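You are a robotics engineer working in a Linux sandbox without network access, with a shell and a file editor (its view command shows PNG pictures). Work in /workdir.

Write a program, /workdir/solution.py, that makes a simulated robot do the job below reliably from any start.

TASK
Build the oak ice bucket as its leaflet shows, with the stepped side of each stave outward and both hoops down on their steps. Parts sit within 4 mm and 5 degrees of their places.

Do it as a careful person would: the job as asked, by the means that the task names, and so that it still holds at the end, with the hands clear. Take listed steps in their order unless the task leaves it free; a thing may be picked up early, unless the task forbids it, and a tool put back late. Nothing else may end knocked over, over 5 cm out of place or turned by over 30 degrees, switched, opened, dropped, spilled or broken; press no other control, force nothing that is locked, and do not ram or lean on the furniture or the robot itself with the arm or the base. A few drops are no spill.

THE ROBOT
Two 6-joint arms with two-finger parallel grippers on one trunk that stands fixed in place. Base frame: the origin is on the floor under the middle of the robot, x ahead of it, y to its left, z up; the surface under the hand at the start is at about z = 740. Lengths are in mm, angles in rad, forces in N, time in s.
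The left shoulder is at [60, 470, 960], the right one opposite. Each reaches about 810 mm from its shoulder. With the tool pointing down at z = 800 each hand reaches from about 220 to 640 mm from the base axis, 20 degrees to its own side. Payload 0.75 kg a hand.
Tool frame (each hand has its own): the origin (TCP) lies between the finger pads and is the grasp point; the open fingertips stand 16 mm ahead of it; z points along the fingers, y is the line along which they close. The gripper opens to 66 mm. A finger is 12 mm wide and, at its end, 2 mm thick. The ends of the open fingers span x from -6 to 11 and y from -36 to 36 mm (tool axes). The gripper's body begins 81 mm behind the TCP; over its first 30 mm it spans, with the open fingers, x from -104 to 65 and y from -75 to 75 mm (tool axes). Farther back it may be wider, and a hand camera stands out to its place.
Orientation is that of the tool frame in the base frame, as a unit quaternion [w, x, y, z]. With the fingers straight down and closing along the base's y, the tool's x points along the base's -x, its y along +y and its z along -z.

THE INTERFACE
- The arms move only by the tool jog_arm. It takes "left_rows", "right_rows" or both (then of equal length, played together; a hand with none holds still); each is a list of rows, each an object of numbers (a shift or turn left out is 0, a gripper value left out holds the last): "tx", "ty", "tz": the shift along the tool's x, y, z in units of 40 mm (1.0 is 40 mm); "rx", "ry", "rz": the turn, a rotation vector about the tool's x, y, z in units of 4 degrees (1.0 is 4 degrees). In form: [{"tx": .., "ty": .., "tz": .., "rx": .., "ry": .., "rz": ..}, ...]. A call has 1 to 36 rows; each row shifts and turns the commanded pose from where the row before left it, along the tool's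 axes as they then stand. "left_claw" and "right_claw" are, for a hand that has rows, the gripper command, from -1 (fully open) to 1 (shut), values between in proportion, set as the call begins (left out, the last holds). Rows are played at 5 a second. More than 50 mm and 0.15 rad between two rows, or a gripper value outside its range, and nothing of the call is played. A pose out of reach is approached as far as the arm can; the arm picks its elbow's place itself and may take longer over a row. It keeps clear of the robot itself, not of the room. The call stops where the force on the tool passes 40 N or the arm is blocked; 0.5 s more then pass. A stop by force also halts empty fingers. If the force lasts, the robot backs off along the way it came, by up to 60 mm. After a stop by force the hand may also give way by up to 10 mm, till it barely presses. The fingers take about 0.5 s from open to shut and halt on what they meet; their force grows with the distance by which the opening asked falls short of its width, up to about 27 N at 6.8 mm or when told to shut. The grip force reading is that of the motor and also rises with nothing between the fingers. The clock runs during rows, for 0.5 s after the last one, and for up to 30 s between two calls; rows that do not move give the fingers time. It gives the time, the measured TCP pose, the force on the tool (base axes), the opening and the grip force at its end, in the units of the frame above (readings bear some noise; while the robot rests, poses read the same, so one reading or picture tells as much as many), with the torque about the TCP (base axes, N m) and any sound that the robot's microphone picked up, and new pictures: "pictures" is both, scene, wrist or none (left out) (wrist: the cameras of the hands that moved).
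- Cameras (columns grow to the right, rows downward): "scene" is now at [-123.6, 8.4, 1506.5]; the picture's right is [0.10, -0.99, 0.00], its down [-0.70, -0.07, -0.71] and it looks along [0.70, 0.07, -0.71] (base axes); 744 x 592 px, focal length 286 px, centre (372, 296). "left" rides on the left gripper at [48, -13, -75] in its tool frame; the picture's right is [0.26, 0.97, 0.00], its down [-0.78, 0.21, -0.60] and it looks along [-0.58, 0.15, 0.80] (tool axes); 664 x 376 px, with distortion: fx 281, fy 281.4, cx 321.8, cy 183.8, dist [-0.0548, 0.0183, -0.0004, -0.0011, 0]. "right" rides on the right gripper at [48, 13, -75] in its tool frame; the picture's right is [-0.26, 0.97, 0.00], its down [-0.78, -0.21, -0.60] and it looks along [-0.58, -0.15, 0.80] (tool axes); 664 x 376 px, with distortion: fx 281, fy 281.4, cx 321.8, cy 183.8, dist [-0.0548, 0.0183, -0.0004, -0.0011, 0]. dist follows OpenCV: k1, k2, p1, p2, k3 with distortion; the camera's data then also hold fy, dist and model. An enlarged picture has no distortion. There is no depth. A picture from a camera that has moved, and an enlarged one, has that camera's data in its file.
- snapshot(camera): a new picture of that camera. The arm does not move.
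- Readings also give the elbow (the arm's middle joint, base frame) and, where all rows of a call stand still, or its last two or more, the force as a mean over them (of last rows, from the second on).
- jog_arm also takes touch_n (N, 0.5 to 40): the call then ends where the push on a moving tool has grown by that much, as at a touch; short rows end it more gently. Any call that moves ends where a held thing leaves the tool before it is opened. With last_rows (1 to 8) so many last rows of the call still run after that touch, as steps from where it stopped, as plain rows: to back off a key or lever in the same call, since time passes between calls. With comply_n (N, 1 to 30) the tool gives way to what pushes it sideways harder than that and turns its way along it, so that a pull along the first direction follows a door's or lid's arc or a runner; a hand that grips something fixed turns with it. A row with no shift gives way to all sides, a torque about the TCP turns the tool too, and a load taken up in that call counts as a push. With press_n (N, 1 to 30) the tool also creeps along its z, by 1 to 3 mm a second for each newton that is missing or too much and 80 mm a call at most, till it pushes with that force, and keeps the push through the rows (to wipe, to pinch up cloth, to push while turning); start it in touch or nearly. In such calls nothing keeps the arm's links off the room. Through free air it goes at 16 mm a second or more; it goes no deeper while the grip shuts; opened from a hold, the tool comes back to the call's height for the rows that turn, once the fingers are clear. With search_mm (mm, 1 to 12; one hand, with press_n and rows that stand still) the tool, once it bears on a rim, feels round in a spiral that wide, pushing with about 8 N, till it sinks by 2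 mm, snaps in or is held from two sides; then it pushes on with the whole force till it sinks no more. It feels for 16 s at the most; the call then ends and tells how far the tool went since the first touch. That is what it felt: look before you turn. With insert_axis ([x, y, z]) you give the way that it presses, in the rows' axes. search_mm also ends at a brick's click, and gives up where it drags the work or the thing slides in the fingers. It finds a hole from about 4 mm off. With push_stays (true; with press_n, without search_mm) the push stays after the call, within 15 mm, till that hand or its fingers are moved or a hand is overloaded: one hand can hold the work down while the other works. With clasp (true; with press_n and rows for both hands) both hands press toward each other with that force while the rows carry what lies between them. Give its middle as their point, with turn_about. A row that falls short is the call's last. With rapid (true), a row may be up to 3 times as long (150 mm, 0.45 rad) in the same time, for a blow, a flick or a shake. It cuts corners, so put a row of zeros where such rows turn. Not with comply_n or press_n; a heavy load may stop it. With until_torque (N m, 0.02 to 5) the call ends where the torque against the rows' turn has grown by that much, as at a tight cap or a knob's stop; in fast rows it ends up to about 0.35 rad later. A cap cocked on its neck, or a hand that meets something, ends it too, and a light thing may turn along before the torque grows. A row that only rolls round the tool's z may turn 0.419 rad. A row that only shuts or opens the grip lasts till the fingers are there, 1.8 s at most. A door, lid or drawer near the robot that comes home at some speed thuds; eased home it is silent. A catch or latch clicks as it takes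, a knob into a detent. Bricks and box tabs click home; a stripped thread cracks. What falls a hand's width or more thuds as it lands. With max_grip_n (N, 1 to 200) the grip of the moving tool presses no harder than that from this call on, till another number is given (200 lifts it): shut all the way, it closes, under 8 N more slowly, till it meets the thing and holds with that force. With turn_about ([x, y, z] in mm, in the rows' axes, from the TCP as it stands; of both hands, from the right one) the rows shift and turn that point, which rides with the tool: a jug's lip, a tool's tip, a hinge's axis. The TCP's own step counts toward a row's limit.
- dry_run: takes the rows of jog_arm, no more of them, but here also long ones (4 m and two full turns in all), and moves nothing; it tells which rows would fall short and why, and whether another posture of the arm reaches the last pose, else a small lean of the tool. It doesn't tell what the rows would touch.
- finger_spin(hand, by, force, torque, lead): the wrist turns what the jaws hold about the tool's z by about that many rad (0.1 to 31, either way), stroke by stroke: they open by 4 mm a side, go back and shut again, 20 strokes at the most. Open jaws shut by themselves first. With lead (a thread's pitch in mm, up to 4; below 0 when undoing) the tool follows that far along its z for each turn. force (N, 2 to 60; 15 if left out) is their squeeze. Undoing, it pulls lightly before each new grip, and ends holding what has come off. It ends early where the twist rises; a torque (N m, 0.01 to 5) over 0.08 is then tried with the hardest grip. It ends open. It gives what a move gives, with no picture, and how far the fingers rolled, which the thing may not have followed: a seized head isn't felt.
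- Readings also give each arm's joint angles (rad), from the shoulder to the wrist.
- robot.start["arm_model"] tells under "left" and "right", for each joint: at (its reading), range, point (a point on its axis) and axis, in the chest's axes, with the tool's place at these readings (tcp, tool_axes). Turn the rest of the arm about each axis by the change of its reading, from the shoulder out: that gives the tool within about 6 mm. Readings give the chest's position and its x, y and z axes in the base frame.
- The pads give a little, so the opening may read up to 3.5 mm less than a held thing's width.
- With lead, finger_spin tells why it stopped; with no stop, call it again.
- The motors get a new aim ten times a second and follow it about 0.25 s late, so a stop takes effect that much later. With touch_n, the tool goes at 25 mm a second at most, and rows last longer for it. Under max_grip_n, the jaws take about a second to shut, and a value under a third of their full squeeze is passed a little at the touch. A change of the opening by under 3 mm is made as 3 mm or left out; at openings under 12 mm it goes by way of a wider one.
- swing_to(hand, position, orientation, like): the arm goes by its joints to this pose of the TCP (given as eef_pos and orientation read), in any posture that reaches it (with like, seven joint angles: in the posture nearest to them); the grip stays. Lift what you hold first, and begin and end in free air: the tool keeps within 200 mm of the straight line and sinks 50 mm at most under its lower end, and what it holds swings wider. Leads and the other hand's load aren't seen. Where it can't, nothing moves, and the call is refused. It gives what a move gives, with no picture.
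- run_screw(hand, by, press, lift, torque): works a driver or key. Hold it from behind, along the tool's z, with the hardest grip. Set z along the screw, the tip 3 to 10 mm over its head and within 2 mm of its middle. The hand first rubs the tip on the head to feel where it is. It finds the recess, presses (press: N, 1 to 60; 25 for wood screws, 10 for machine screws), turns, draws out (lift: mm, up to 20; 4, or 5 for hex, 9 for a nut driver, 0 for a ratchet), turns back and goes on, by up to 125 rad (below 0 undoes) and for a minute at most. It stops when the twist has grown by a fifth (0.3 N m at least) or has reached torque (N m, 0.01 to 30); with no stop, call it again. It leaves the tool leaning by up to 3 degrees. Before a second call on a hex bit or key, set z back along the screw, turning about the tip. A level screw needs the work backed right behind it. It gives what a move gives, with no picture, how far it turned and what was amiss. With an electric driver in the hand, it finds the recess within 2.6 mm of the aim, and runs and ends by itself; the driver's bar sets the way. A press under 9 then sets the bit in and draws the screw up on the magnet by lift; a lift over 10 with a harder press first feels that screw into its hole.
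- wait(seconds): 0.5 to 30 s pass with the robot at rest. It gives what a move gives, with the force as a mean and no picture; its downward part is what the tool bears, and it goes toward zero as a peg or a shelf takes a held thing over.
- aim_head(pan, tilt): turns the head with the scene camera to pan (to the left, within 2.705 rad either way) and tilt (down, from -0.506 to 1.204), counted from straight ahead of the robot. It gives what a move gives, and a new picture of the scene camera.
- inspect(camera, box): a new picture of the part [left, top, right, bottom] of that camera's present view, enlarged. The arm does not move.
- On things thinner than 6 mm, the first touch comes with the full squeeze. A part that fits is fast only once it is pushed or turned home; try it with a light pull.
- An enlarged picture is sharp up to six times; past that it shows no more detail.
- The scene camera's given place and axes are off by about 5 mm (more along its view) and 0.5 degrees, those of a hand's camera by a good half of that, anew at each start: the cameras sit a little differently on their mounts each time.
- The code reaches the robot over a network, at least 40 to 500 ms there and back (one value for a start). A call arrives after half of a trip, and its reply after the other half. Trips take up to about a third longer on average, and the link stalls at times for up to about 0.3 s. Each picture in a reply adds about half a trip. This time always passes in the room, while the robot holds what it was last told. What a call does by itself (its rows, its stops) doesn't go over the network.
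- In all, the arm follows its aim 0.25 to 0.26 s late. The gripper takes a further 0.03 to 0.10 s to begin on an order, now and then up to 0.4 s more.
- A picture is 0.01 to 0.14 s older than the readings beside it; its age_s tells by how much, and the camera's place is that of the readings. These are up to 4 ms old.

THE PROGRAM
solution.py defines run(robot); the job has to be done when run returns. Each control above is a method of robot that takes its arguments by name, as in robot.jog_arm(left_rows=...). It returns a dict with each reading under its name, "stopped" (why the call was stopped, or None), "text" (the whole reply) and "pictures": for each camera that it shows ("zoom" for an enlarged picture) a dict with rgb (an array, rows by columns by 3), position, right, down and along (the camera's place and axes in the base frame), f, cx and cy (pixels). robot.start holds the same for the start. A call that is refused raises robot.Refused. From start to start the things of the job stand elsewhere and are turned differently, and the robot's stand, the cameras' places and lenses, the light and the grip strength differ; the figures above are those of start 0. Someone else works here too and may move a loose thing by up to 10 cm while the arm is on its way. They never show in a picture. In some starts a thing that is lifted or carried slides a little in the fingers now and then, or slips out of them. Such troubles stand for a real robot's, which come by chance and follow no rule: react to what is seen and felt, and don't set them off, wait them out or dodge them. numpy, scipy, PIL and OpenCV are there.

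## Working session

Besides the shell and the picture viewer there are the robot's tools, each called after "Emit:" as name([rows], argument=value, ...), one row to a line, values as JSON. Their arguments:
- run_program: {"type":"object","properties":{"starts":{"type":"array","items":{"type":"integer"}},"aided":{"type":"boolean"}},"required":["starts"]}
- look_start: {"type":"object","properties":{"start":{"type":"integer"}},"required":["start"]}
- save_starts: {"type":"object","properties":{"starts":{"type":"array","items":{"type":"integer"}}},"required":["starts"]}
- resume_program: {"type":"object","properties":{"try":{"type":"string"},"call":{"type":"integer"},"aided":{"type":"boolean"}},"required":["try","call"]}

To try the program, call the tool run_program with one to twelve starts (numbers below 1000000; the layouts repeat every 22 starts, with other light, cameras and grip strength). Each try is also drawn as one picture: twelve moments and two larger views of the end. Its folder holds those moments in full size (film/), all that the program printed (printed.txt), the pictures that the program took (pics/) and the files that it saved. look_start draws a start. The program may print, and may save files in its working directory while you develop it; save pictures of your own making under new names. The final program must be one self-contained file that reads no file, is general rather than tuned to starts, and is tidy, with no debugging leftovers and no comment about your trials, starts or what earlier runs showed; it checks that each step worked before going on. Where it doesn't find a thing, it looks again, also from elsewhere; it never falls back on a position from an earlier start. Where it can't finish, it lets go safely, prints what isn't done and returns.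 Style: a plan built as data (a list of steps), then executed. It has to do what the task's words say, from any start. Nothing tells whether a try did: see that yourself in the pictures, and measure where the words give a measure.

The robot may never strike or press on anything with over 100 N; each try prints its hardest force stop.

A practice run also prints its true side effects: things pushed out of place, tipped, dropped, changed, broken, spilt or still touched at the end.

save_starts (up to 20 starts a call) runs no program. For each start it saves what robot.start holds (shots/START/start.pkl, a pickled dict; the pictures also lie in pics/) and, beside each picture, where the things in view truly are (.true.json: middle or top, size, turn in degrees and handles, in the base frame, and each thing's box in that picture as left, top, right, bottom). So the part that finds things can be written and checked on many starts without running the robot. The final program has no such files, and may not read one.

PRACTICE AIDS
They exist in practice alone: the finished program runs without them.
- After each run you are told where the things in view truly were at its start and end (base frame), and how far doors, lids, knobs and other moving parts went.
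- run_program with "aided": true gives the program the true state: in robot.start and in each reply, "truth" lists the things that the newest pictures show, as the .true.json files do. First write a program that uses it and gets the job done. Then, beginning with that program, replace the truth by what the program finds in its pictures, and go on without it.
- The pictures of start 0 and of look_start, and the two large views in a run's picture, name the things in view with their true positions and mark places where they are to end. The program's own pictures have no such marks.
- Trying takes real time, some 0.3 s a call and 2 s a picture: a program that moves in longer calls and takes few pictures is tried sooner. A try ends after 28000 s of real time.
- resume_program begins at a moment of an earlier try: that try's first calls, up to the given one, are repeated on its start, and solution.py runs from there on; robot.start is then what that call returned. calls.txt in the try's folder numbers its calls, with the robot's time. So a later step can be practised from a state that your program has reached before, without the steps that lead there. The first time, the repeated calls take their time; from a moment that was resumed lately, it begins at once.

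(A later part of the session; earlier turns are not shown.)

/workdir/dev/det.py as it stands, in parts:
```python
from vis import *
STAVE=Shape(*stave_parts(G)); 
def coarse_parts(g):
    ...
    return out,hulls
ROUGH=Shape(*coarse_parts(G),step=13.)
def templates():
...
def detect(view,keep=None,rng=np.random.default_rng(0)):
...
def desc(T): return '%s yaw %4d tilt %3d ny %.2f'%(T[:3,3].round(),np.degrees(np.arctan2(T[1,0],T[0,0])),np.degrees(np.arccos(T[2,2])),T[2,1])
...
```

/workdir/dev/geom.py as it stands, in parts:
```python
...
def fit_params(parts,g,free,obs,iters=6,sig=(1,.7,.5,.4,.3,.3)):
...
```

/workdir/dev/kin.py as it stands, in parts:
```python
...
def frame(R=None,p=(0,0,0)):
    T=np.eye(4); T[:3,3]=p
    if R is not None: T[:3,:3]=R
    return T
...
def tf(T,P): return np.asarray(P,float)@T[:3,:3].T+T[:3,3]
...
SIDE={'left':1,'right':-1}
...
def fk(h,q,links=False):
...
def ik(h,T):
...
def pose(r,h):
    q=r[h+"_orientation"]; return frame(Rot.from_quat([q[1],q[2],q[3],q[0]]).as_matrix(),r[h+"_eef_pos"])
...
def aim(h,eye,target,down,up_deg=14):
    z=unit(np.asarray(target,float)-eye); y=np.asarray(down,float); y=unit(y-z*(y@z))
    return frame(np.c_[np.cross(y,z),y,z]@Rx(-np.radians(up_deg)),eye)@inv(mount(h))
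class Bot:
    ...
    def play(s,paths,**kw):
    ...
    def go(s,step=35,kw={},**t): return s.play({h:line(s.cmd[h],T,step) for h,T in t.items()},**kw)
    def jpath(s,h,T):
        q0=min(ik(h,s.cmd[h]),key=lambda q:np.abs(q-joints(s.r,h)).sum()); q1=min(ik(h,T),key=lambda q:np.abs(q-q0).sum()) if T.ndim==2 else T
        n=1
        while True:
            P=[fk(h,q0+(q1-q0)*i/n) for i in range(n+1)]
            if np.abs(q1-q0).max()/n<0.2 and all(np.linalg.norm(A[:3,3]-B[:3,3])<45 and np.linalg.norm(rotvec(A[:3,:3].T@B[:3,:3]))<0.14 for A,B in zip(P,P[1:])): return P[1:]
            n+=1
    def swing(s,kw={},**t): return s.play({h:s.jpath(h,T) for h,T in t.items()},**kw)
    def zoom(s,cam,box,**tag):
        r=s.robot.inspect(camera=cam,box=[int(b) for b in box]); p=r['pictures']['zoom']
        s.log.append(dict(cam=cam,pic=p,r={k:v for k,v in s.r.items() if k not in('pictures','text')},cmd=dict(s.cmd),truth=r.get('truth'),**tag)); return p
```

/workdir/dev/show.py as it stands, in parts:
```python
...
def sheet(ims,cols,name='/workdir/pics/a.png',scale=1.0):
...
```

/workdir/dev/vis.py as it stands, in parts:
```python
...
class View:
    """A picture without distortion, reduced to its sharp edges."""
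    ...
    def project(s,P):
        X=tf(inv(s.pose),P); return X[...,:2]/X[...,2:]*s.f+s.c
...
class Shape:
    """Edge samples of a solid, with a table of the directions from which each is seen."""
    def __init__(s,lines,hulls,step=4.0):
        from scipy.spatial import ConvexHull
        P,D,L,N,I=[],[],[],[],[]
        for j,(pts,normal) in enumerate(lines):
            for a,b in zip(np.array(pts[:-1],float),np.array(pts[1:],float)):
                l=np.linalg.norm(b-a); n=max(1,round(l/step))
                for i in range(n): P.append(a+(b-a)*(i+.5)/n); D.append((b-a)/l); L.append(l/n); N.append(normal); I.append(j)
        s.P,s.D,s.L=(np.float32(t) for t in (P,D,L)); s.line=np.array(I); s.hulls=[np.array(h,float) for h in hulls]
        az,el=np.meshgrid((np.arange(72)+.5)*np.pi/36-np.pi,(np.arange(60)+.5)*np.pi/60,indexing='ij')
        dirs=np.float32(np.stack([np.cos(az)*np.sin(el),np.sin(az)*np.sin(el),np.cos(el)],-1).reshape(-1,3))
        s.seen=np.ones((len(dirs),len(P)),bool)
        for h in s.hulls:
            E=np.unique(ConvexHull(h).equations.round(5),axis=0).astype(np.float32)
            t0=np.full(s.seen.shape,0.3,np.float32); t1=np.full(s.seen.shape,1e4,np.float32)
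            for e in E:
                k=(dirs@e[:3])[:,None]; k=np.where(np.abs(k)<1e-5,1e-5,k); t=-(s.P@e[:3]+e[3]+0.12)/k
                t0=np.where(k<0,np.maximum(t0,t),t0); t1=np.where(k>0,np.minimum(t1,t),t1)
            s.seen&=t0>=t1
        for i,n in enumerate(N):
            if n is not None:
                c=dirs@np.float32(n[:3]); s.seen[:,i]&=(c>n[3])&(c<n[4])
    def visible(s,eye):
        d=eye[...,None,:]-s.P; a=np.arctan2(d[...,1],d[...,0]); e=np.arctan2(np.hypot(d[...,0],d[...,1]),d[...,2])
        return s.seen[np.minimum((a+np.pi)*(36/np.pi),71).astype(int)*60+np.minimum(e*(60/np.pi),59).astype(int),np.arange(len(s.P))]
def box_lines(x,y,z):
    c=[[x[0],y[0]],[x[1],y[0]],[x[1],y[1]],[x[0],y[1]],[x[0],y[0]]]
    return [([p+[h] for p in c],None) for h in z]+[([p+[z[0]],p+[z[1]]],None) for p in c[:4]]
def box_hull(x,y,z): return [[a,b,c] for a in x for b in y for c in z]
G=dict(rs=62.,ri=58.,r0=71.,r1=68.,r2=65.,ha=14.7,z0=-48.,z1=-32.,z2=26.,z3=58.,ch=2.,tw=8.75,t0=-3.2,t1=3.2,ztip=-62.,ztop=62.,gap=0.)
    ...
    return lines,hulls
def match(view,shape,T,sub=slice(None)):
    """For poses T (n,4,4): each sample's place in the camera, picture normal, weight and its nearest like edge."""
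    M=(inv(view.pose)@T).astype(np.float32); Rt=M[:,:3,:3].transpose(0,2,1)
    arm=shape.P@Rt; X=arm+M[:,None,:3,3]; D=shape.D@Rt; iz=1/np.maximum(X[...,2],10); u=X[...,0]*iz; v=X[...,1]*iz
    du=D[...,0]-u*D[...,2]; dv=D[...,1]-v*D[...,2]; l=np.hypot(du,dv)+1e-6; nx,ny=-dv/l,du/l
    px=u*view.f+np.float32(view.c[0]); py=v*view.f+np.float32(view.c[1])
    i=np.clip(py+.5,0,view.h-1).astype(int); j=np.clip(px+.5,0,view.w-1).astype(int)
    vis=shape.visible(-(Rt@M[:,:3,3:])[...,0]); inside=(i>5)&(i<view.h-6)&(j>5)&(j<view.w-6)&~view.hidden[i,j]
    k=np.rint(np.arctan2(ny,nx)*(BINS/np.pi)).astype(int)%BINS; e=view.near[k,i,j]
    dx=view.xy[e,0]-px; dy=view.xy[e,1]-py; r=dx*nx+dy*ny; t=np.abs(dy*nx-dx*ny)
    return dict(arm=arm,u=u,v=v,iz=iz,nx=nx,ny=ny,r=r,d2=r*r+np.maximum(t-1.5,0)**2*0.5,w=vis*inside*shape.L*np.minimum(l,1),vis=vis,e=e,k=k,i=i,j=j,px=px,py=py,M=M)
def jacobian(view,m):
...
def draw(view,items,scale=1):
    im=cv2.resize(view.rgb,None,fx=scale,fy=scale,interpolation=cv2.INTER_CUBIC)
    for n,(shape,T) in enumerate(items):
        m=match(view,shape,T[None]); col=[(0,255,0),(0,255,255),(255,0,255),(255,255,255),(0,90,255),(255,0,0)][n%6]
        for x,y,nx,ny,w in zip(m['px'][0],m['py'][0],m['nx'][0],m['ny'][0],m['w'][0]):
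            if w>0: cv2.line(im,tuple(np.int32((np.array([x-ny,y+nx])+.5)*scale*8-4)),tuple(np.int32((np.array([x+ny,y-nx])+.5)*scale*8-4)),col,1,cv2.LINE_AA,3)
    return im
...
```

View /workdir/pics/a.png

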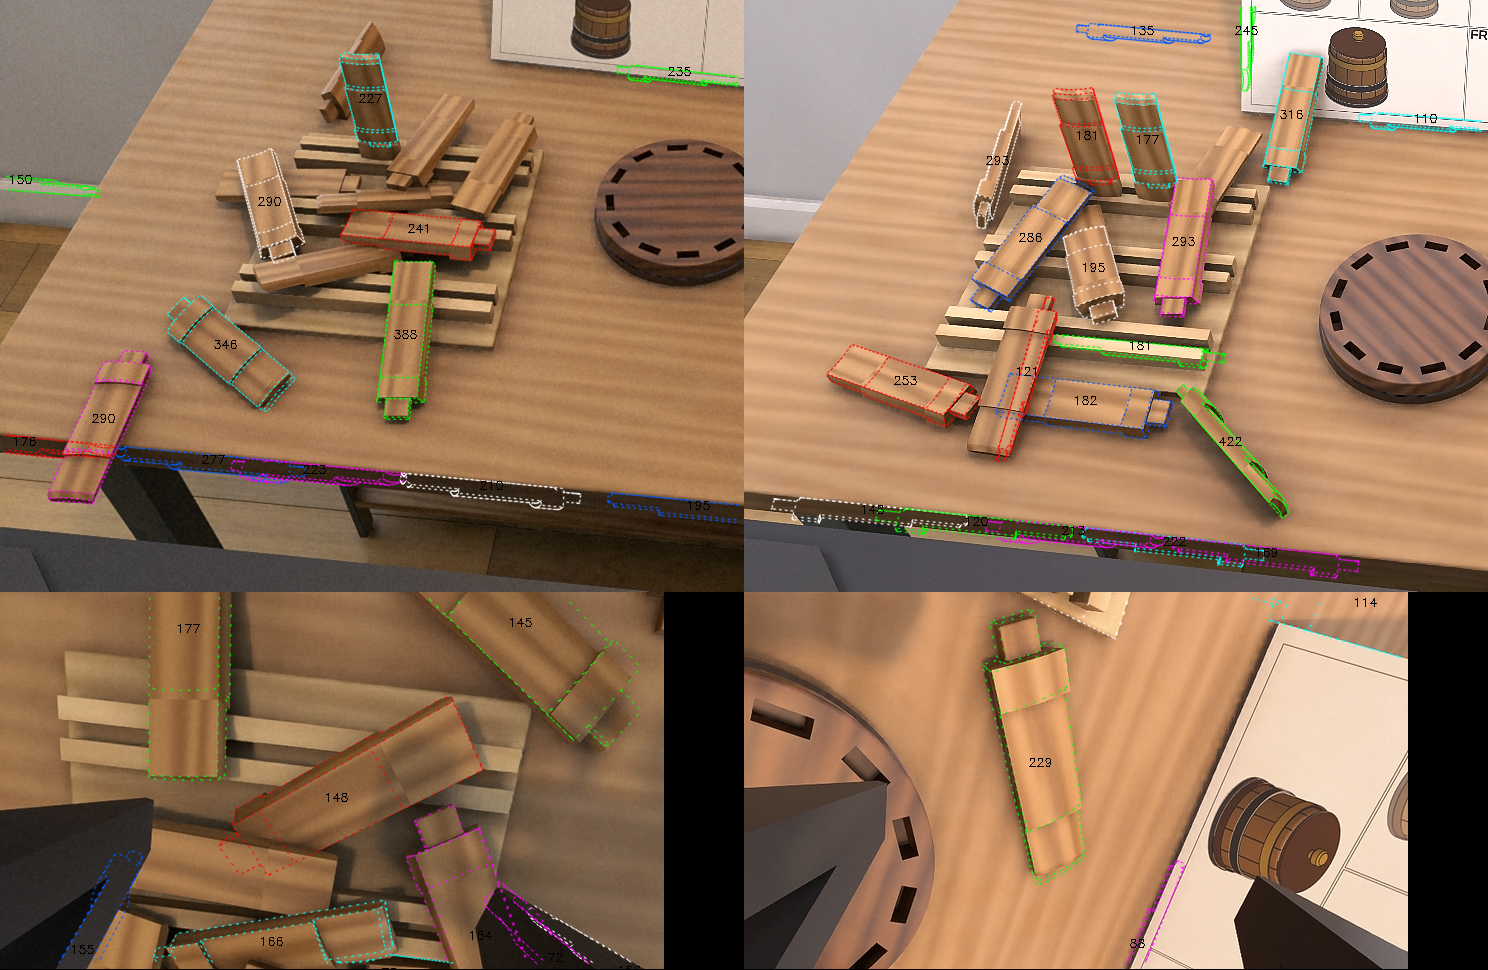

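```bash
cd /workdir/dev; export OPENBLAS_NUM_THREADS=1; sed -i 's/^G=dict.*/G=dict(rs=62.,ri=58.,r0=71.,r1=68.,r2=65.,ha=14.7,z0=-48.,z1=-32.,z2=30.,z3=58.,ch=2.,tw=8.3,t0=-3.2,t1=3.2,ztip=-62.,ztop=62.,gap=0.)/' vis.py
cat > geom2.py <<'EOF'
from det import *; from geom import fit_params; from show import *
import pickle,json,glob
pics=[]
for n in ('059','062','064'):
    p=json.load(open(f'../runs/004_start0/pics/{n}_zoom.json')); p['rgb']=cv2.imread(f'../runs/004_start0/pics/{n}_zoom.png')[:,:,::-1].copy(); pics.append(p)
for s in range(4): pics+=[l['pic'] for l in pickle.load(open(f'../runs/005_start{s}/log.pkl','rb')) if l['tag']=='stave']
obs=[]
for p in pics:
    g=p['rgb'].astype(int); v=View(p,mask=cv2.dilate(cv2.morphologyEx(((g[...,0]-g[...,2]<15)&(g.max(2)<110)).astype(np.uint8),cv2.MORPH_OPEN,np.ones((9,9))),np.ones((7,7)))>0)
    for s,k,T in detect(v):
        m=match(v,STAVE,T[None])
        if s>170 and (m['w']>0).sum()>.9*m['vis'].sum(): obs.append([v,T]); print(int(s),int(k),desc(T))
g,S=fit_params(stave_parts,G,['ri','r0','r1','r2','ha','z0','z1','z2','z3','ch','tw','t0','t1'],obs,12,(2,2,1.5,1,1,.7,.5,.5,.4,.3,.3,.3))
ims=[]
for v,T in obs:
    c=v.project(T[:3,3]); ax=np.diff(v.project(tf(T,[[0,0,-62],[0,0,62]])),axis=0)[0]; k=600/np.linalg.norm(ax)
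    M=cv2.getRotationMatrix2D(tuple(c*3+1),np.degrees(np.arctan2(ax[1],ax[0])),k/3); M[:,2]+=[330,115]-(c*3+1); ims.append(cv2.warpAffine(draw(v,[(S,T)],3),M,(660,230),flags=cv2.INTER_AREA))
sheet(ims[:10],2)
EOF
python3 geom2.py | tail -32 | cut -c1-200
```

```text
194 68 [625. 107. 756.] yaw   33 tilt  90 ny 0.98
323 43 [461. 315. 781.] yaw  -80 tilt  96 ny 0.99
231 13 [544. 309. 742.] yaw -145 tilt  80 ny 0.28
207 45 [441. 275. 763.] yaw  -93 tilt 106 ny 0.84
237 68 [452. 353. 769.] yaw   33 tilt  75 ny -0.94
358 36 [486. 296. 772.] yaw   -6 tilt  88 ny -1.00
246 104 [526. 328. 769.] yaw -157 tilt  76 ny 0.87
433 9 [505. 429. 773.] yaw  -63 tilt  88 ny -1.00
266 60 [297. 221. 753.] yaw  -46 tilt  87 ny 0.28
241 72 [554. 497. 752.] yaw   92 tilt  88 ny 0.23
359 60 [456. 425. 770.] yaw   71 tilt  74 ny 0.96
473 6 [505. 315. 761.] yaw  173 tilt  88 ny -1.00
386 16 [530. 199. 778.] yaw   65 tilt  89 ny 0.81
290 10 [472. 270. 727.] yaw   29 tilt  88 ny -0.05
288 48 [519. 120. 773.] yaw  -12 tilt  62 ny -0.87
223 10 [539. 284. 721.] yaw -164 tilt  94 ny -0.24
213 15 [542. 273. 771.] yaw -125 tilt 106 ny -0.20
282 52 [417. 320. 760.] yaw -176 tilt  82 ny 0.99
230 16 [387. 285. 726.] yaw -153 tilt  87 ny -0.07
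{'ri': 58.21, 'r0': 71.02, 'r1': 68.38, 'r2': 65.84, 'ha': 14.82, 'z0': -48.5, 'z1': -30.94, 'z2': 29.84, 'z3': 58.01, 'ch': 2.43, 'tw': 8.57, 't0': -3.96, 't1': 2.96}
{'ri': 58.46, 'r0': 71.09, 'r1': 68.64, 'r2': 66.4, 'ha': 14.8, 'z0': -48.83, 'z1': -30.76, 'z2': 29.74, 'z3': 57.98, 'ch': 2.64, 'tw': 8.64, 't0': -4.53, 't1': 2.79}
{'ri': 58.68, 'r0': 71.27, 'r1': 68.81, 'r2': 66.54, 'ha': 14.78, 'z0': -48.83, 'z1': -30.7, 'z2': 29.65, 'z3': 57.96, 'ch': 2.72, 'tw': 8.71, 't0': -4.69, 't1': 2.81}
{'ri': 58.87, 'r0': 71.56, 'r1': 68.96, 'r2': 66.46, 'ha': 14.77, 'z0': -48.76, 'z1': -30.61, 'z2': 29.62, 'z3': 57.92, 'ch': 2.61, 'tw': 8.75, 't0': -4.72, 't1': 3.04}
{'ri': 58.98, 'r0': 71.78, 'r1': 69.08, 'r2': 66.44, 'ha': 14.73, 'z0': -48.72, 'z1': -30.54, 'z2': 29.65, 'z3': 57.95, 'ch': 2.61, 'tw': 8.74, 't0': -4.68, 't1': 3.27}
{'ri': 59.13, 'r0': 72.07, 'r1': 69.24, 'r2': 66.42, 'ha': 14.7, 'z0': -48.66, 'z1': -30.45, 'z2': 29.68, 'z3': 57.92, 'ch': 2.51, 'tw': 8.77, 't0': -4.67, 't1': 3.59}
{'ri': 59.28, 'r0': 72.36, 'r1': 69.4, 'r2': 66.47, 'ha': 14.65, 'z0': -48.56, 'z1': -30.35, 'z2': 29.74, 'z3': 57.93, 'ch': 2.47, 'tw': 8.78, 't0': -4.59, 't1': 3.84}
{'ri': 59.43, 'r0': 72.58, 'r1': 69.55, 'r2': 66.58, 'ha': 14.61, 'z0': -48.5, 'z1': -30.29, 'z2': 29.77, 'z3': 57.93, 'ch': 2.46, 'tw': 8.79, 't0': -4.45, 't1': 4.03}
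{'ri': 59.56, 'r0': 72.74, 'r1': 69.69, 'r2': 66.69, 'ha': 14.57, 'z0': -48.43, 'z1': -30.23, 'z2': 29.81, 'z3': 57.94, 'ch': 2.45, 'tw': 8.79, 't0': -4.33, 't1': 4.16}
{'ri': 59.66, 'r0': 72.85, 'r1': 69.79, 'r2': 66.78, 'ha': 14.54, 'z0': -48.38, 'z1': -30.2, 'z2': 29.84, 'z3': 57.95, 'ch': 2.46, 'tw': 8.79, 't0': -4.22, 't1': 4.26}
{'ri': 59.75, 'r0': 72.94, 'r1': 69.88, 'r2': 66.87, 'ha': 14.52, 'z0': -48.36, 'z1': -30.17, 'z2': 29.86, 'z3': 57.95, 'ch': 2.46, 'tw': 8.79, 't0': -4.13, 't1': 4.34}
{'ri': 59.81, 'r0': 73.01, 'r1': 69.95, 'r2': 66.93, 'ha': 14.5, 'z0': -48.34, 'z1': -30.16, 'z2': 29.87, 'z3': 57.95, 'ch': 2.47, 'tw': 8.79, 't0': -4.07, 't1': 4.4}
sd [0.51 0.52 0.52 0.52 0.12 0.13 0.14 0.11 0.1  0.28 0.09 0.53 0.55]
```

View /workdir/pics/a.png

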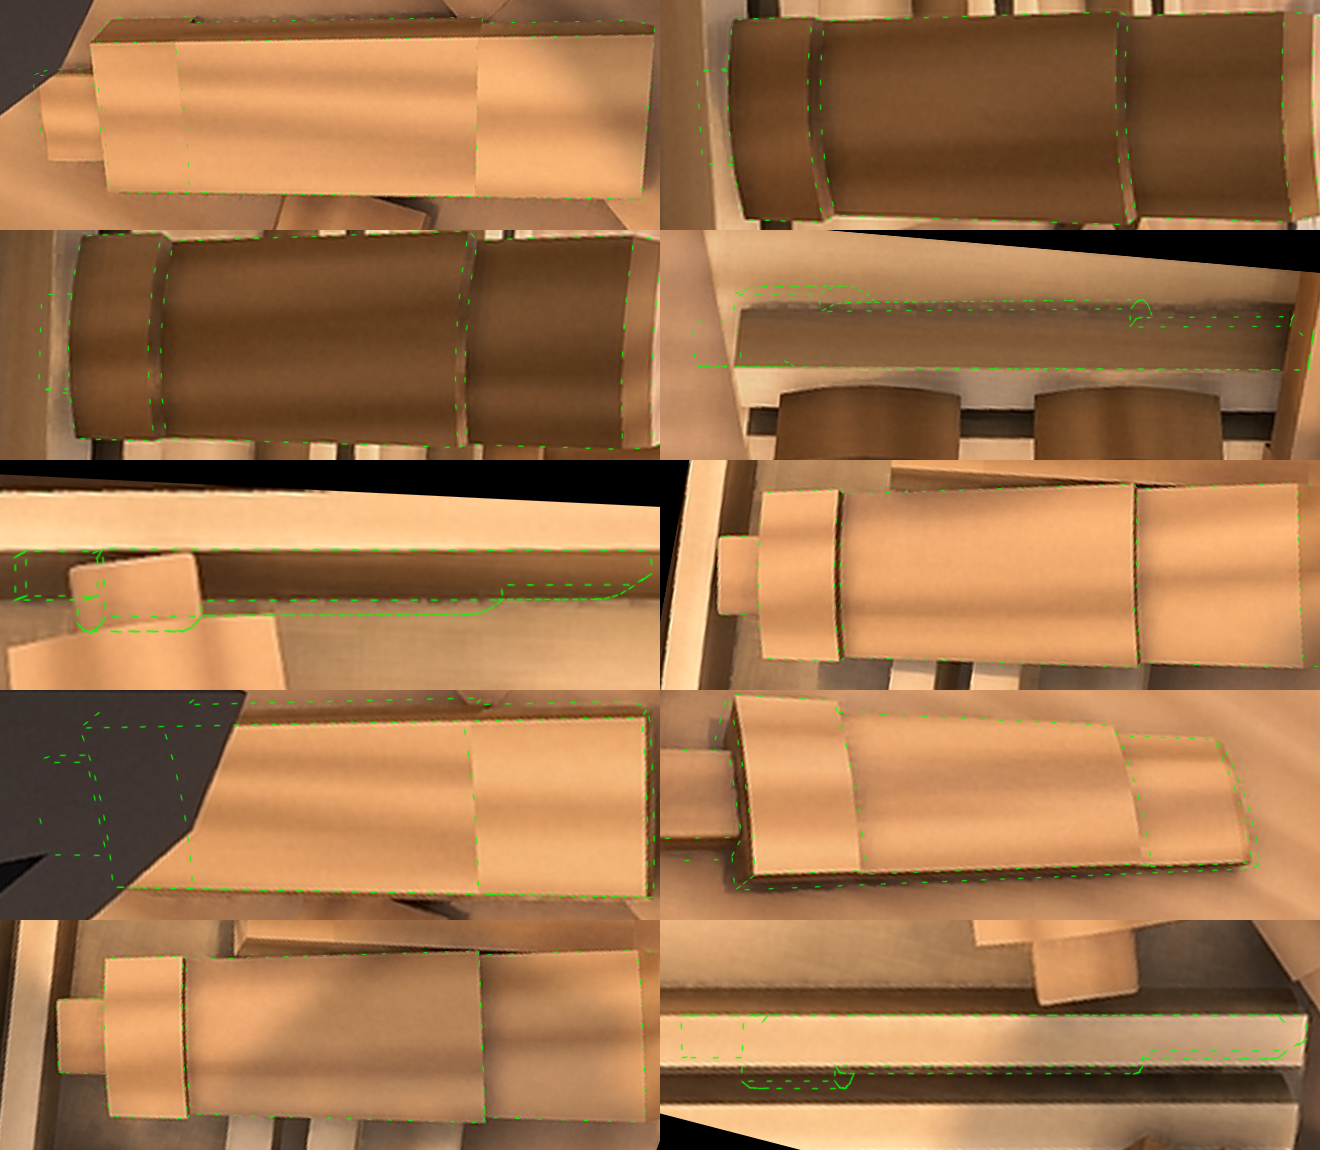

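```bash
cd /workdir/dev; export OPENBLAS_NUM_THREADS=1; python3 - <<'EOF'
s=open('vis.py').read()
a=s.index('G=dict'); b=s.index('def match')
s=s[:a]+'''G=dict(rs=62.,ri=58.,r0=71.,r1=68.,r2=65.,ha=14.8,z0=-48.,z1=-30.,z1b=-30.,z2=29.5,z2b=30.,z3=58.,ch=2.,tw=8.8,t0=-3.3,t1=3.3,ztip=-62.,ztop=62.)
def stave_parts(g):
    def pt(r,t,z): a=t*np.radians(g['ha']); return [r*np.sin(a),r*np.cos(a)-g['rs'],z]
    arc=lambda r,z:[pt(r,t,z) for t in np.linspace(-1,1,5)]
    flat=lambda z:[pt(g['ri'],t,z) for t in (-1,1)]
    prof=[(g['r0'],g['z0']),(g['r0'],g['z1']),(g['r1'],g['z1b']),(g['r1'],g['z2']),(g['r2'],g['z2b']),(g['r2'],g['z3']),(g['r2']-g['ch'],g['ztop'])]
    back=[(g['ri'],g['ztop']),(g['ri'],g['z0'])]
    lines=[(arc(*p),None) for p in prof]+[(flat(z),None) for _,z in back]+[(flat(g[z]),(0,-1,0,.2,2)) for z in ('z1b','z2b')]+[([pt(r,t,z) for r,z in prof+back+prof[:1]],None) for t in (-1,1)]
    for t in (-.67,-.33,0,.33,.67):
        a=t*np.radians(g['ha'])
        lines+=[([pt(prof[i][0],t,prof[i][1]),pt(prof[i][0],t,prof[i+1][1])],(np.sin(a),np.cos(a),0,-.043,.043)) for i in (0,2,4)]
    ten=((-g['tw'],g['tw']),(g['t0'],g['t1']),(g['ztip'],g['z0']))
    lines+=box_lines(*ten); hulls=[box_hull(*ten)]
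    for n in (0,2,4):
        sec=[(prof[n][0],g['z0'])]+prof[n+1:n+3]; hulls.append(sum((arc(*p) for p in sec),[])+flat(g['z0'])+flat(sec[-1][1]))
    return lines,hulls
'''+s[b:]
s=s.replace("""                c=dirs@np.float32(n[:3]); s.seen[:,i]&=(c>n[3])&(c<n[4])
""","""                c=dirs@np.float32(n[:3]); s.seen[:,i]&=(c>n[3])&(c<n[4])
        s.seen=s.seen.astype(np.float32)
        if thin:
            d=s.P[:,None]-s.P; along=np.abs((d*s.D).sum(2)); i,j=np.nonzero((np.abs(s.D@s.D.T)>.9)&(along<.75*step)&(np.linalg.norm(d,axis=2)<40)&(np.linalg.norm(np.cross(d,s.D),axis=2)>.3))
            n=np.cross(s.D[i],d[i,j]); gap=np.abs(dirs@n.T)/np.sqrt(np.maximum(1-(dirs@s.D[i].T)**2,1e-3))
            near=s.seen[:,j]*np.exp(-(gap/thin)**2)*np.minimum(1,(s.L[j]+s.L[i])/2/(along[i,j]+.5*step)*.7)
            s.seen/=1+near@(i[:,None]==np.arange(len(P))).astype(np.float32)
""").replace("hulls,step=4.0):","hulls,step=4.0,thin=0):")
s=s.replace("vis=vis,","vis=vis>0,")
open('vis.py','w').write(s)
s=open('det.py').read()
s=s.replace("STAVE=Shape(*stave_parts(G))","STAVE=Shape(*stave_parts(G),thin=1.3)").replace("step=13.)","step=13.,thin=2.5)").replace("w>2.5","w>2")
open('det.py','w').write(s)
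s=open('geom2.py').read()
s=s.replace("if s>170 and","if s>200 and abs(T[2,1])>.6 and").replace("for s,k,T in detect(v):","for s,k,T in detect(v):\n        s+=100*(abs(T[2,2])>.9)").replace("abs(T[2,1])>.6","(abs(T[2,1])>.6 or abs(T[2,2])>.9 or T[2,3]>750)").replace("['ri','r0','r1','r2','ha','z0','z1','z2',","['ri','r1','r2','ha','z0','z1','z1b','z2','z2b',").replace("(2,2,1.5,1,1,.7,.5,.5,.4,.3,.3,.3)","(1,1,.7,.7,.5,.5,.4,.4,.3,.3,.3,.3)").replace("sheet(ims[:10],2)","sheet(ims[:12],2)")
open('geom2.py','w').write(s)
EOF
python3 geom2.py | awk 'NR<22 || /ri/ || /sd/' | cut -c1-220 | sed -n '1,20p;27,40p'
```

```text
428 6 [364. 266. 763.] yaw   23 tilt  86 ny -0.99
251 103 [338. 320. 754.] yaw  -25 tilt  85 ny 1.00
546 2 [473. 212. 802.] yaw   94 tilt   3 ny 0.06
428 5 [470. 263. 801.] yaw   98 tilt   3 ny 0.05
459 3 [462. 314. 775.] yaw  -79 tilt  87 ny 1.00
257 30 [438. 277. 773.] yaw   96 tilt 108 ny -0.95
253 175 [344. 314. 758.] yaw  -25 tilt  85 ny 1.00
253 49 [626. 109. 751.] yaw   35 tilt  94 ny 0.98
472 7 [463. 315. 777.] yaw  -80 tilt  86 ny 1.00
207 68 [452. 353. 769.] yaw   33 tilt  75 ny -0.95
335 31 [485. 296. 770.] yaw   -6 tilt  89 ny -1.00
409 4 [505. 429. 772.] yaw  -63 tilt  88 ny -1.00
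295 54 [297. 221. 754.] yaw  -45 tilt  88 ny 0.27
264 68 [554. 497. 752.] yaw   94 tilt  88 ny 0.23
466 2 [456. 425. 769.] yaw   71 tilt  75 ny 0.97
423 6 [530. 199. 779.] yaw   65 tilt  89 ny 0.80
372 1 [505. 314. 761.] yaw  173 tilt  89 ny -1.00
357 47 [520. 119. 770.] yaw  -13 tilt  62 ny -0.88
201 16 [543. 274. 767.] yaw -126 tilt 104 ny -0.19
212 0 [551. 265. 789.] yaw   83 tilt  21 ny -0.33
{'ri': 57.94, 'r1': 68.06, 'r2': 65.01, 'ha': 14.98, 'z0': -48.39, 'z1': -30.27, 'z1b': -30.2, 'z2': 29.84, 'z2b': 29.83, 'z3': 57.97, 'ch': 2.59, 'tw': 8.78, 't0': -4.2, 't1': 2.4}
{'ri': 57.95, 'r1': 68.06, 'r2': 65.01, 'ha': 14.98, 'z0': -48.4, 'z1': -30.28, 'z1b': -30.21, 'z2': 29.82, 'z2b': 29.82, 'z3': 57.96, 'ch': 2.57, 'tw': 8.79, 't0': -4.2, 't1': 2.41}
{'ri': 57.95, 'r1': 68.06, 'r2': 65.01, 'ha': 14.98, 'z0': -48.4, 'z1': -30.29, 'z1b': -30.21, 'z2': 29.82, 'z2b': 29.82, 'z3': 57.96, 'ch': 2.57, 'tw': 8.79, 't0': -4.19, 't1': 2.41}
{'ri': 57.97, 'r1': 68.08, 'r2': 65.04, 'ha': 14.97, 'z0': -48.41, 'z1': -30.3, 'z1b': -30.22, 'z2': 29.81, 'z2b': 29.82, 'z3': 57.96, 'ch': 2.54, 'tw': 8.79, 't0': -4.18, 't1': 2.43}
{'ri': 57.98, 'r1': 68.08, 'r2': 65.05, 'ha': 14.97, 'z0': -48.42, 'z1': -30.31, 'z1b': -30.23, 'z2': 29.8, 'z2b': 29.82, 'z3': 57.96, 'ch': 2.55, 'tw': 8.79, 't0': -4.18, 't1': 2.43}
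{'ri': 57.98, 'r1': 68.08, 'r2': 65.05, 'ha': 14.97, 'z0': -48.42, 'z1': -30.31, 'z1b': -30.23, 'z2': 29.8, 'z2b': 29.81, 'z3': 57.96, 'ch': 2.54, 'tw': 8.79, 't0': -4.17, 't1': 2.44}
{'ri': 57.99, 'r1': 68.09, 'r2': 65.06, 'ha': 14.97, 'z0': -48.42, 'z1': -30.32, 'z1b': -30.23, 'z2': 29.8, 'z2b': 29.81, 'z3': 57.96, 'ch': 2.54, 'tw': 8.79, 't0': -4.17, 't1': 2.44}
sd [0.14 0.11 0.16 0.04 0.12 0.15 0.13 0.13 0.1  0.09 0.26 0.07 0.23 0.18]
```

View /workdir/pics/a.png

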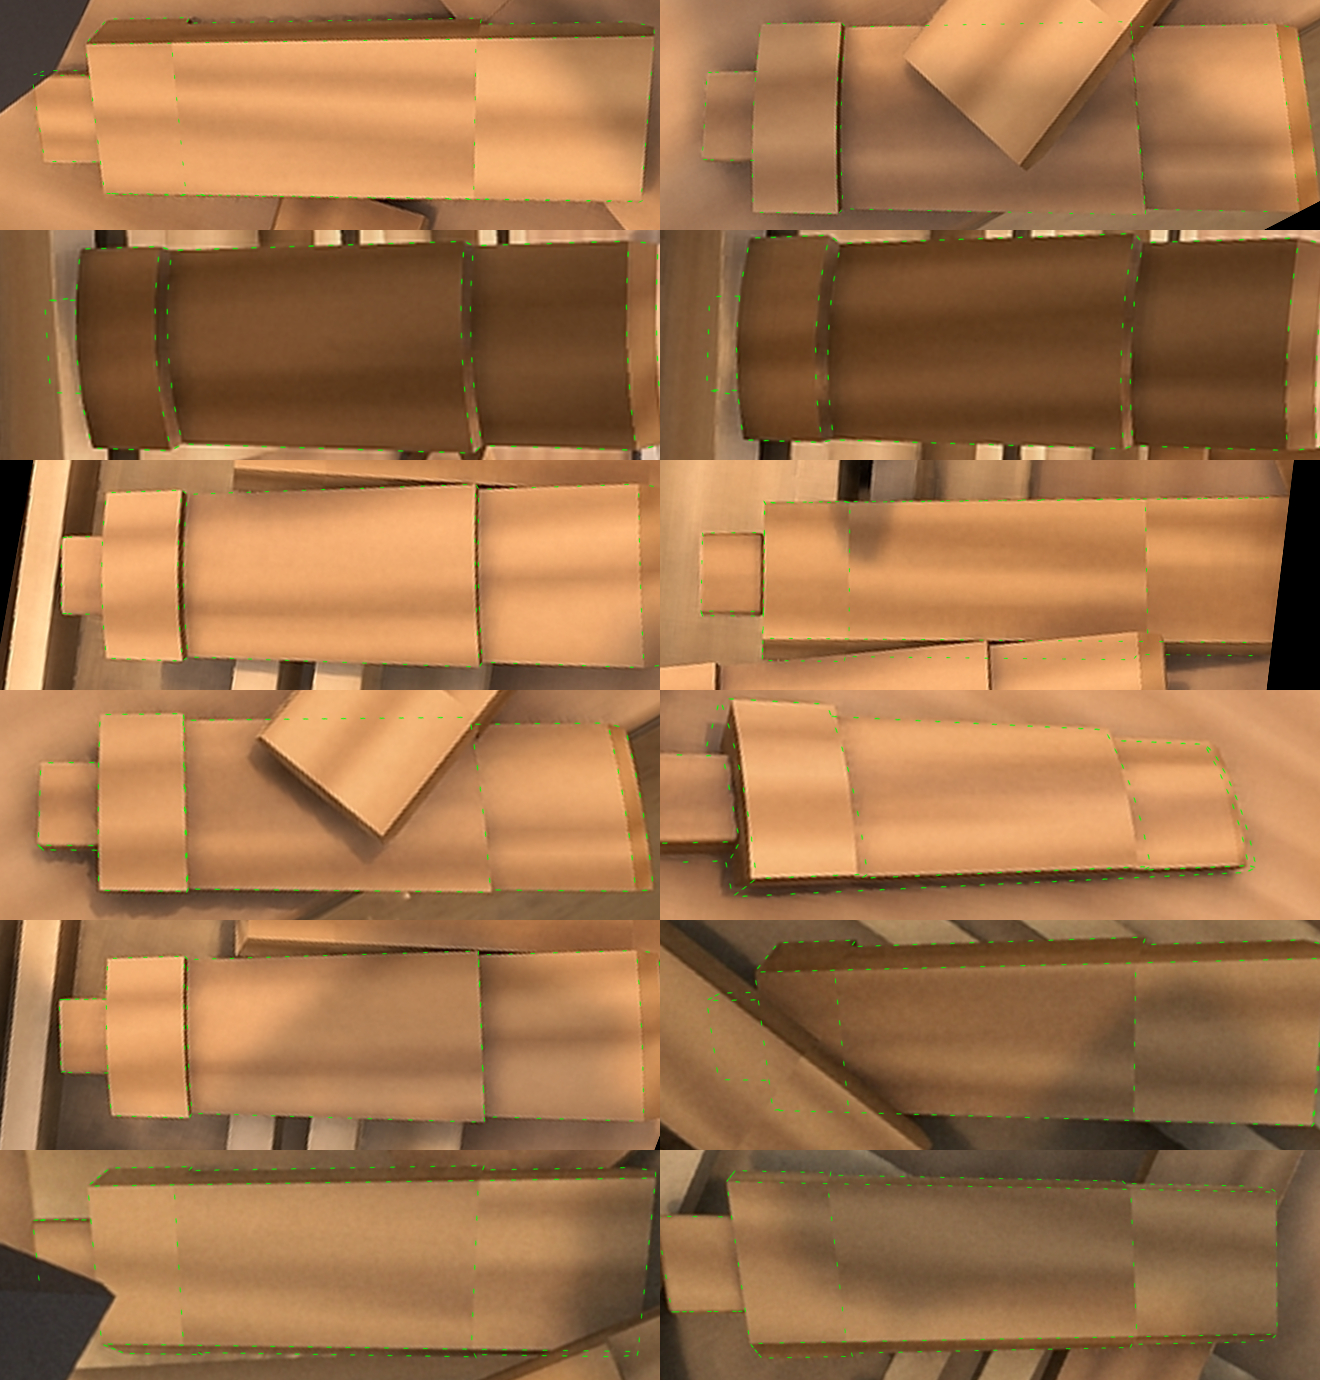

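```bash
cd /workdir; sed -i 's/^G=dict.*/G=dict(rs=62.,ri=58.95,r0=71.9,r1=69.,r2=66.,ha=14.7,z0=-48.2,z1=-30.1,z1b=-30.1,z2=29.9,z2b=29.9,z3=58.,ch=2.5,tw=8.75,t0=-3.25,t1=3.25,ztip=-62.,ztop=62.)/' dev/vis.py
cat > solution.py <<'EOF'
import sys,pickle,time; sys.path.insert(0,'/workdir/dev')
from kin import *
def boxof(p,P,pad=0):
    u=project(p,P); H,W=p['rgb'].shape[:2]; a=u.min(0)-pad; b=u.max(0)+pad
    return [max(0,a[0]),max(0,a[1]),min(W,b[0]),min(H,b[1])]
def cube(c,r,z0,z1): return np.array([[c[0]+r*np.cos(a),c[1]+r*np.sin(a),z] for a in np.arange(8)*np.pi/4 for z in (z0,z1)])
def run(robot):
    b=Bot(robot); t0=time.time(); rng=np.random.default_rng(int(robot.start['left_eef_pos'][0]*10))
    down=np.diag([-1.,1,-1])
    b.swing(left=frame(down,[300,520,1100]),right=frame(down,[300,-560,1100]))
    r=robot.aim_head(pan=0.1,tilt=0.8); sc=r['pictures']['scene']; T=r['truth']
    b.log.append(dict(cam='scene',pic=sc,truth=T,tag='wide'))
    c=[np.array(t['centre']) for t in T if t['name']=='bucket bottom'][0]
    b.zoom('scene',boxof(sc,cube(c,110,740,770)),tag='bottom')
    b.zoom('scene',boxof(sc,cube([480,c[1]+240,760],290,740,790)),tag='pile')
    def look(h,target,tag,rad=170):
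        while True:
            l=rng.uniform(0,1.0); a=rng.uniform(-3.2,3.2); dist=rng.uniform(230,400)
            eye=target+dist*np.array([-np.sin(l)*np.cos(a),-np.sin(l)*np.sin(a),np.cos(l)]); a2=rng.uniform(-3.2,3.2)
            P=aim(h,eye,target,[np.cos(a2),np.sin(a2),0],16); qs=[q for q in ik(h,P) if abs(q[3])<1.55 and q[2]>0.4 and abs(q[4])>0.2 and abs(q[5])<2.6]
            if qs and P[2,3]>940 and P[0,3]<540 and P[2,2]<-.1:
                path=b.jpath(h,P)
                if min(p[2,3] for p in path)>925 and max(p[0,3] for p in path)<560: break
        b.swing(**{h:P}); rad=min(200,105*281/dist*1.3)
        b.zoom(h,[322-rad,max(0,100-rad*.566),322+rad,max(0,100-rad*.566)+2*rad*376/664],tag=tag,target=target)
        return P,rad
    for h in SIDE:
        for i in range(22): P,rad=look(h,c+[0,0,13],'cal')
        q=min(ik(h,P),key=lambda q:abs(q[3]))
        for sg in (1,-1,1,-1):
            b.play({h:[fk(h,q+sg*.02),fk(h,q+sg*.04),fk(h,q+sg*.04),fk(h,q+sg*.02),P]})
            b.zoom(h,[322-rad,max(0,100-rad*.566),322+rad,max(0,100-rad*.566)+2*rad*376/664],tag='lash',sg=sg)
        b.swing(**{h:frame(down,[300,540*SIDE[h],1100])})
    eye=sc['position']
    for R in (Ry(-.65)@down,Ry(-.65)@down@Rz(np.pi/2)):
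        R=Rz(-.45)@R; P=frame(R,[400,-250,1010]); b.swing(right=P); b.zoom('scene',boxof(sc,tf(P,[[x,y,z] for x in(-110,110) for y in(-110,110) for z in(-190,30)])),tag='hand')
    R=Rz(0.9)@Ry(-.4)@down; u=np.array([np.cos(.9),np.sin(.9),0])
    b.swing(right=frame(R,c-u*0+[0,0,90]),kw=dict(right_claw=1))
    b.go(right=frame(R,c+[0,0,10]),step=10,kw=dict(touch_n=8)); print(b.r['text'])
    P=pose(b.r,'right'); P[2,3]-=5; b.go(right=P)
    for i in range(4):
        P[:3,3]+=[-20,0,0]; b.go(right=P,step=5); print(b.r['right_eef_pos'],b.r['right_force'])
    P[2,3]+=80; b.go(right=P)
    pickle.dump(b.log,open('log.pkl','wb')); print(time.time()-t0)
EOF
```

```text
(no output)
```

Emit:
run_program(starts=[9,13], aided=true)

```text
start 9: the program ran to its end; ended at 245 s after 123 calls; force stops 0; side effects: none; picture: runs/006_start9/film.png
truly, at the start (base frame, mm): bucket bottom middle [408.0, 8.0, 753.0], turned 99.0 degrees; oak stave middle [573.0, 364.0, 765.0], turned -74.0 degrees; oak stave middle [454.0, 263.0, 781.0], turned -104.0 degrees; oak stave middle [467.0, 187.0, 771.0], turned -90.0 degrees; oak stave middle [378.0, 271.0, 769.0], turned 56.0 degrees; oak stave middle [621.0, 287.0, 751.0], turned -99.0 degrees; oak stave middle [421.0, 365.0, 753.0], turned -178.0 degrees; oak stave middle [481.0, 457.0, 747.0], turned -20.0 degrees; oak stave middle [339.0, 157.0, 749.0], turned 13.0 degrees; oak stave middle [517.0, 232.0, 808.0], turned 83.0 degrees; oak stave middle [295.0, 272.0, 751.0], turned 78.0 degrees; oak stave middle [535.0, 244.0, 812.0], turned -90.0 degrees; oak stave middle [580.0, 164.0, 750.0], turned -28.0 degrees; black hoop middle [520.0, -184.0, 757.0], turned -88.0 degrees; brass hoop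 middle [371.0, -349.0, 757.0], turned -88.0 degrees; steel liner middle [533.0, -348.0, 802.0], turned -88.0 degrees
truly, at the end (base frame, mm): bucket bottom middle [408.0, 8.0, 753.0], turned 99.0 degrees; oak stave middle [573.0, 364.0, 765.0], turned -74.0 degrees; oak stave middle [454.0, 263.0, 781.0], turned -104.0 degrees; oak stave middle [467.0, 187.0, 771.0], turned -90.0 degrees; oak stave middle [378.0, 271.0, 769.0], turned 56.0 degrees; oak stave middle [621.0, 287.0, 751.0], turned -99.0 degrees; oak stave middle [421.0, 365.0, 753.0], turned -178.0 degrees; oak stave middle [481.0, 457.0, 747.0], turned -20.0 degrees; oak stave middle [339.0, 157.0, 749.0], turned 13.0 degrees; oak stave middle [517.0, 232.0, 808.0], turned 83.0 degrees; oak stave middle [295.0, 272.0, 751.0], turned 78.0 degrees; oak stave middle [535.0, 244.0, 812.0], turned -90.0 degrees; oak stave middle [580.0, 164.0, 750.0], turned -28.0 degrees; black hoop middle [520.0, -184.0, 757.0], turned -88.0 degrees; brass hoop middle [371.0, -349.0, 757.0], turned -88.0 degrees; steel liner middle [533.0, -348.0, 802.0], turned -88.0 degrees
STOP stopped in row 9 (right hand): the force on the tool changed by as much as was asked; the commanded pose now lies on the row's line, as far along as the tool got
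t: 236.6
left_eef_pos: [301.9, 540.6, 1099.5]
left_orientation: [0.002, -0.002, 1.0, -0.006]
left_force: [-1.7, -0.5, -1.0]
left_torque: [-0.06, -0.06, -0.03]
left_grip_width: 66.0
left_grasp_force: 0.1
left_joint angles: [-0.295, -0.347, 0.0, 1.794, 0.012, 1.695, -0.29]
left_elbow: [15.9, 457.0, 1261.9]
right_eef_pos: [411.3, 11.0, 787.8]
right_orientation: [0.189, -0.425, 0.881, 0.092]
right_force: [-0.6, -1.2, 1.2]
right_torque: [0.15, -0.08, -0.02]
right_grip_width: 0.0
right_grasp_force: 26.4
right_joint angles: [0.946, 0.803, 0.0, 1.311, -0.031, 0.606, 0.068]
right_elbow: [211.0, -261.0, 1125.0]
right joints allow a turn about the tool's z of: [2.967, -3.142]
chest position: [0.2, 0.2, 960.1]
chest axes: [[1.0, 0.0, 0.0], [0.0, 1.0, 0.0], [0.0, 0.0, 1.0]]
head pan, tilt: [0.099, 0.799]
stopped in row 9 (right hand): the force on the tool changed by as much as was asked; the commanded pose now lies on the row's line, as far along as the tool got
[403.3, 7.7, 788.1] [8.8, 8.0, 3.4]
[387.8, 5.4, 787.9] [8.8, 6.5, 3.8]
[369.5, 4.9, 787.9] [7.9, 7.4, 2.7]
[351.1, 5.4, 788.0] [7.9, 6.9, 2.5]
237.58257865905762

start 13: the program ran to its end; ended at 250 s after 122 calls; force stops 0; side effects: none; picture: runs/006_start13/film.png
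truly, at the start (base frame, mm): bucket bottom middle [416.0, 30.0, 753.0], turned 58.0 degrees; oak stave middle [369.0, 445.0, 756.0], turned -76.0 degrees; oak stave middle [375.0, 239.0, 771.0], turned -50.0 degrees; oak stave middle [546.0, 154.0, 753.0], turned 117.0 degrees; oak stave middle [269.0, 259.0, 746.0], turned -95.0 degrees; oak stave middle [473.0, 270.0, 769.0], turned 136.0 degrees; oak stave middle [376.0, 340.0, 768.0], turned -104.0 degrees; oak stave middle [498.0, 292.0, 754.0], turned 4.0 degrees; oak stave middle [468.0, 208.0, 768.0], turned 104.0 degrees; oak stave middle [558.0, 428.0, 747.0], turned -100.0 degrees; oak stave middle [535.0, 309.0, 812.0], turned -90.0 degrees; oak stave middle [403.0, 457.0, 746.0], turned -149.0 degrees; oak stave middle [623.0, 117.0, 746.0], turned 53.0 degrees; black hoop middle [553.0, -178.0, 757.0], turned -89.0 degrees; brass hoop middle [358.0, -324.0, 757.0], turned -79.0 degrees; steel liner middle [539.0, -335.0, 802.0], turned -166.0 degrees
truly, at the end (base frame, mm): bucket bottom middle [416.0, 30.0, 753.0], turned 58.0 degrees; oak stave middle [365.0, 445.0, 756.0], turned -76.0 degrees; oak stave middle [375.0, 239.0, 771.0], turned -50.0 degrees; oak stave middle [546.0, 154.0, 753.0], turned 117.0 degrees; oak stave middle [269.0, 259.0, 746.0], turned -95.0 degrees; oak stave middle [473.0, 270.0, 769.0], turned 136.0 degrees; oak stave middle [376.0, 340.0, 768.0], turned -104.0 degrees; oak stave middle [498.0, 292.0, 754.0], turned 4.0 degrees; oak stave middle [468.0, 208.0, 768.0], turned 104.0 degrees; oak stave middle [558.0, 428.0, 747.0], turned -100.0 degrees; oak stave middle [535.0, 309.0, 812.0], turned -90.0 degrees; oak stave middle [403.0, 457.0, 746.0], turned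 -149.0 degrees; oak stave middle [623.0, 117.0, 746.0], turned 53.0 degrees; black hoop middle [553.0, -178.0, 757.0], turned -89.0 degrees; brass hoop middle [358.0, -324.0, 757.0], turned -79.0 degrees; steel liner middle [539.0, -335.0, 802.0], turned -166.0 degrees
STOP stopped in row 8 (right hand): the force on the tool changed by as much as was asked; the commanded pose now lies on the row's line, as far along as the tool got
t: 240.9
left_eef_pos: [302.1, 540.5, 1096.4]
left_orientation: [0.0, -0.002, 1.0, -0.004]
left_force: [-0.7, -1.1, -1.2]
left_torque: [0.07, -0.02, 0.03]
left_grip_width: 66.1
left_grasp_force: 0.0
left_joint angles: [-0.29, -0.346, 0.0, 1.803, 0.009, 1.688, -0.286]
left_elbow: [16.0, 457.0, 1262.0]
right_eef_pos: [418.2, 33.5, 784.6]
right_orientation: [0.184, -0.424, 0.882, 0.093]
right_force: [-0.5, -0.6, 0.8]
right_torque: [0.19, -0.01, -0.02]
right_grip_width: 0.0
right_grasp_force: 17.4
right_joint angles: [0.958, 0.887, 0.0, 1.155, -0.026, 0.686, 0.077]
right_elbow: [215.1, -249.2, 1104.1]
right joints allow a turn about the tool's z of: [2.967, -3.142]
chest position: [-0.1, 0.0, 960.0]
chest axes: [[1.0, 0.0, 0.0001], [0.0, 1.0, 0.0], [-0.0001, 0.0, 1.0]]
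head pan, tilt: [0.098, 0.799]
stopped in row 8 (right hand): the force on the tool changed by as much as was asked; the commanded pose now lies on the row's line, as far along as the tool got
[410.1, 29.4, 784.8] [8.3, 10.0, 2.5]
[394.5, 27.6, 784.8] [8.3, 8.5, 1.7]
[376.4, 27.3, 784.8] [8.5, 7.2, 4.9]
[357.7, 27.7, 784.9] [6.6, 5.1, 3.1]
245.14340162277222
```

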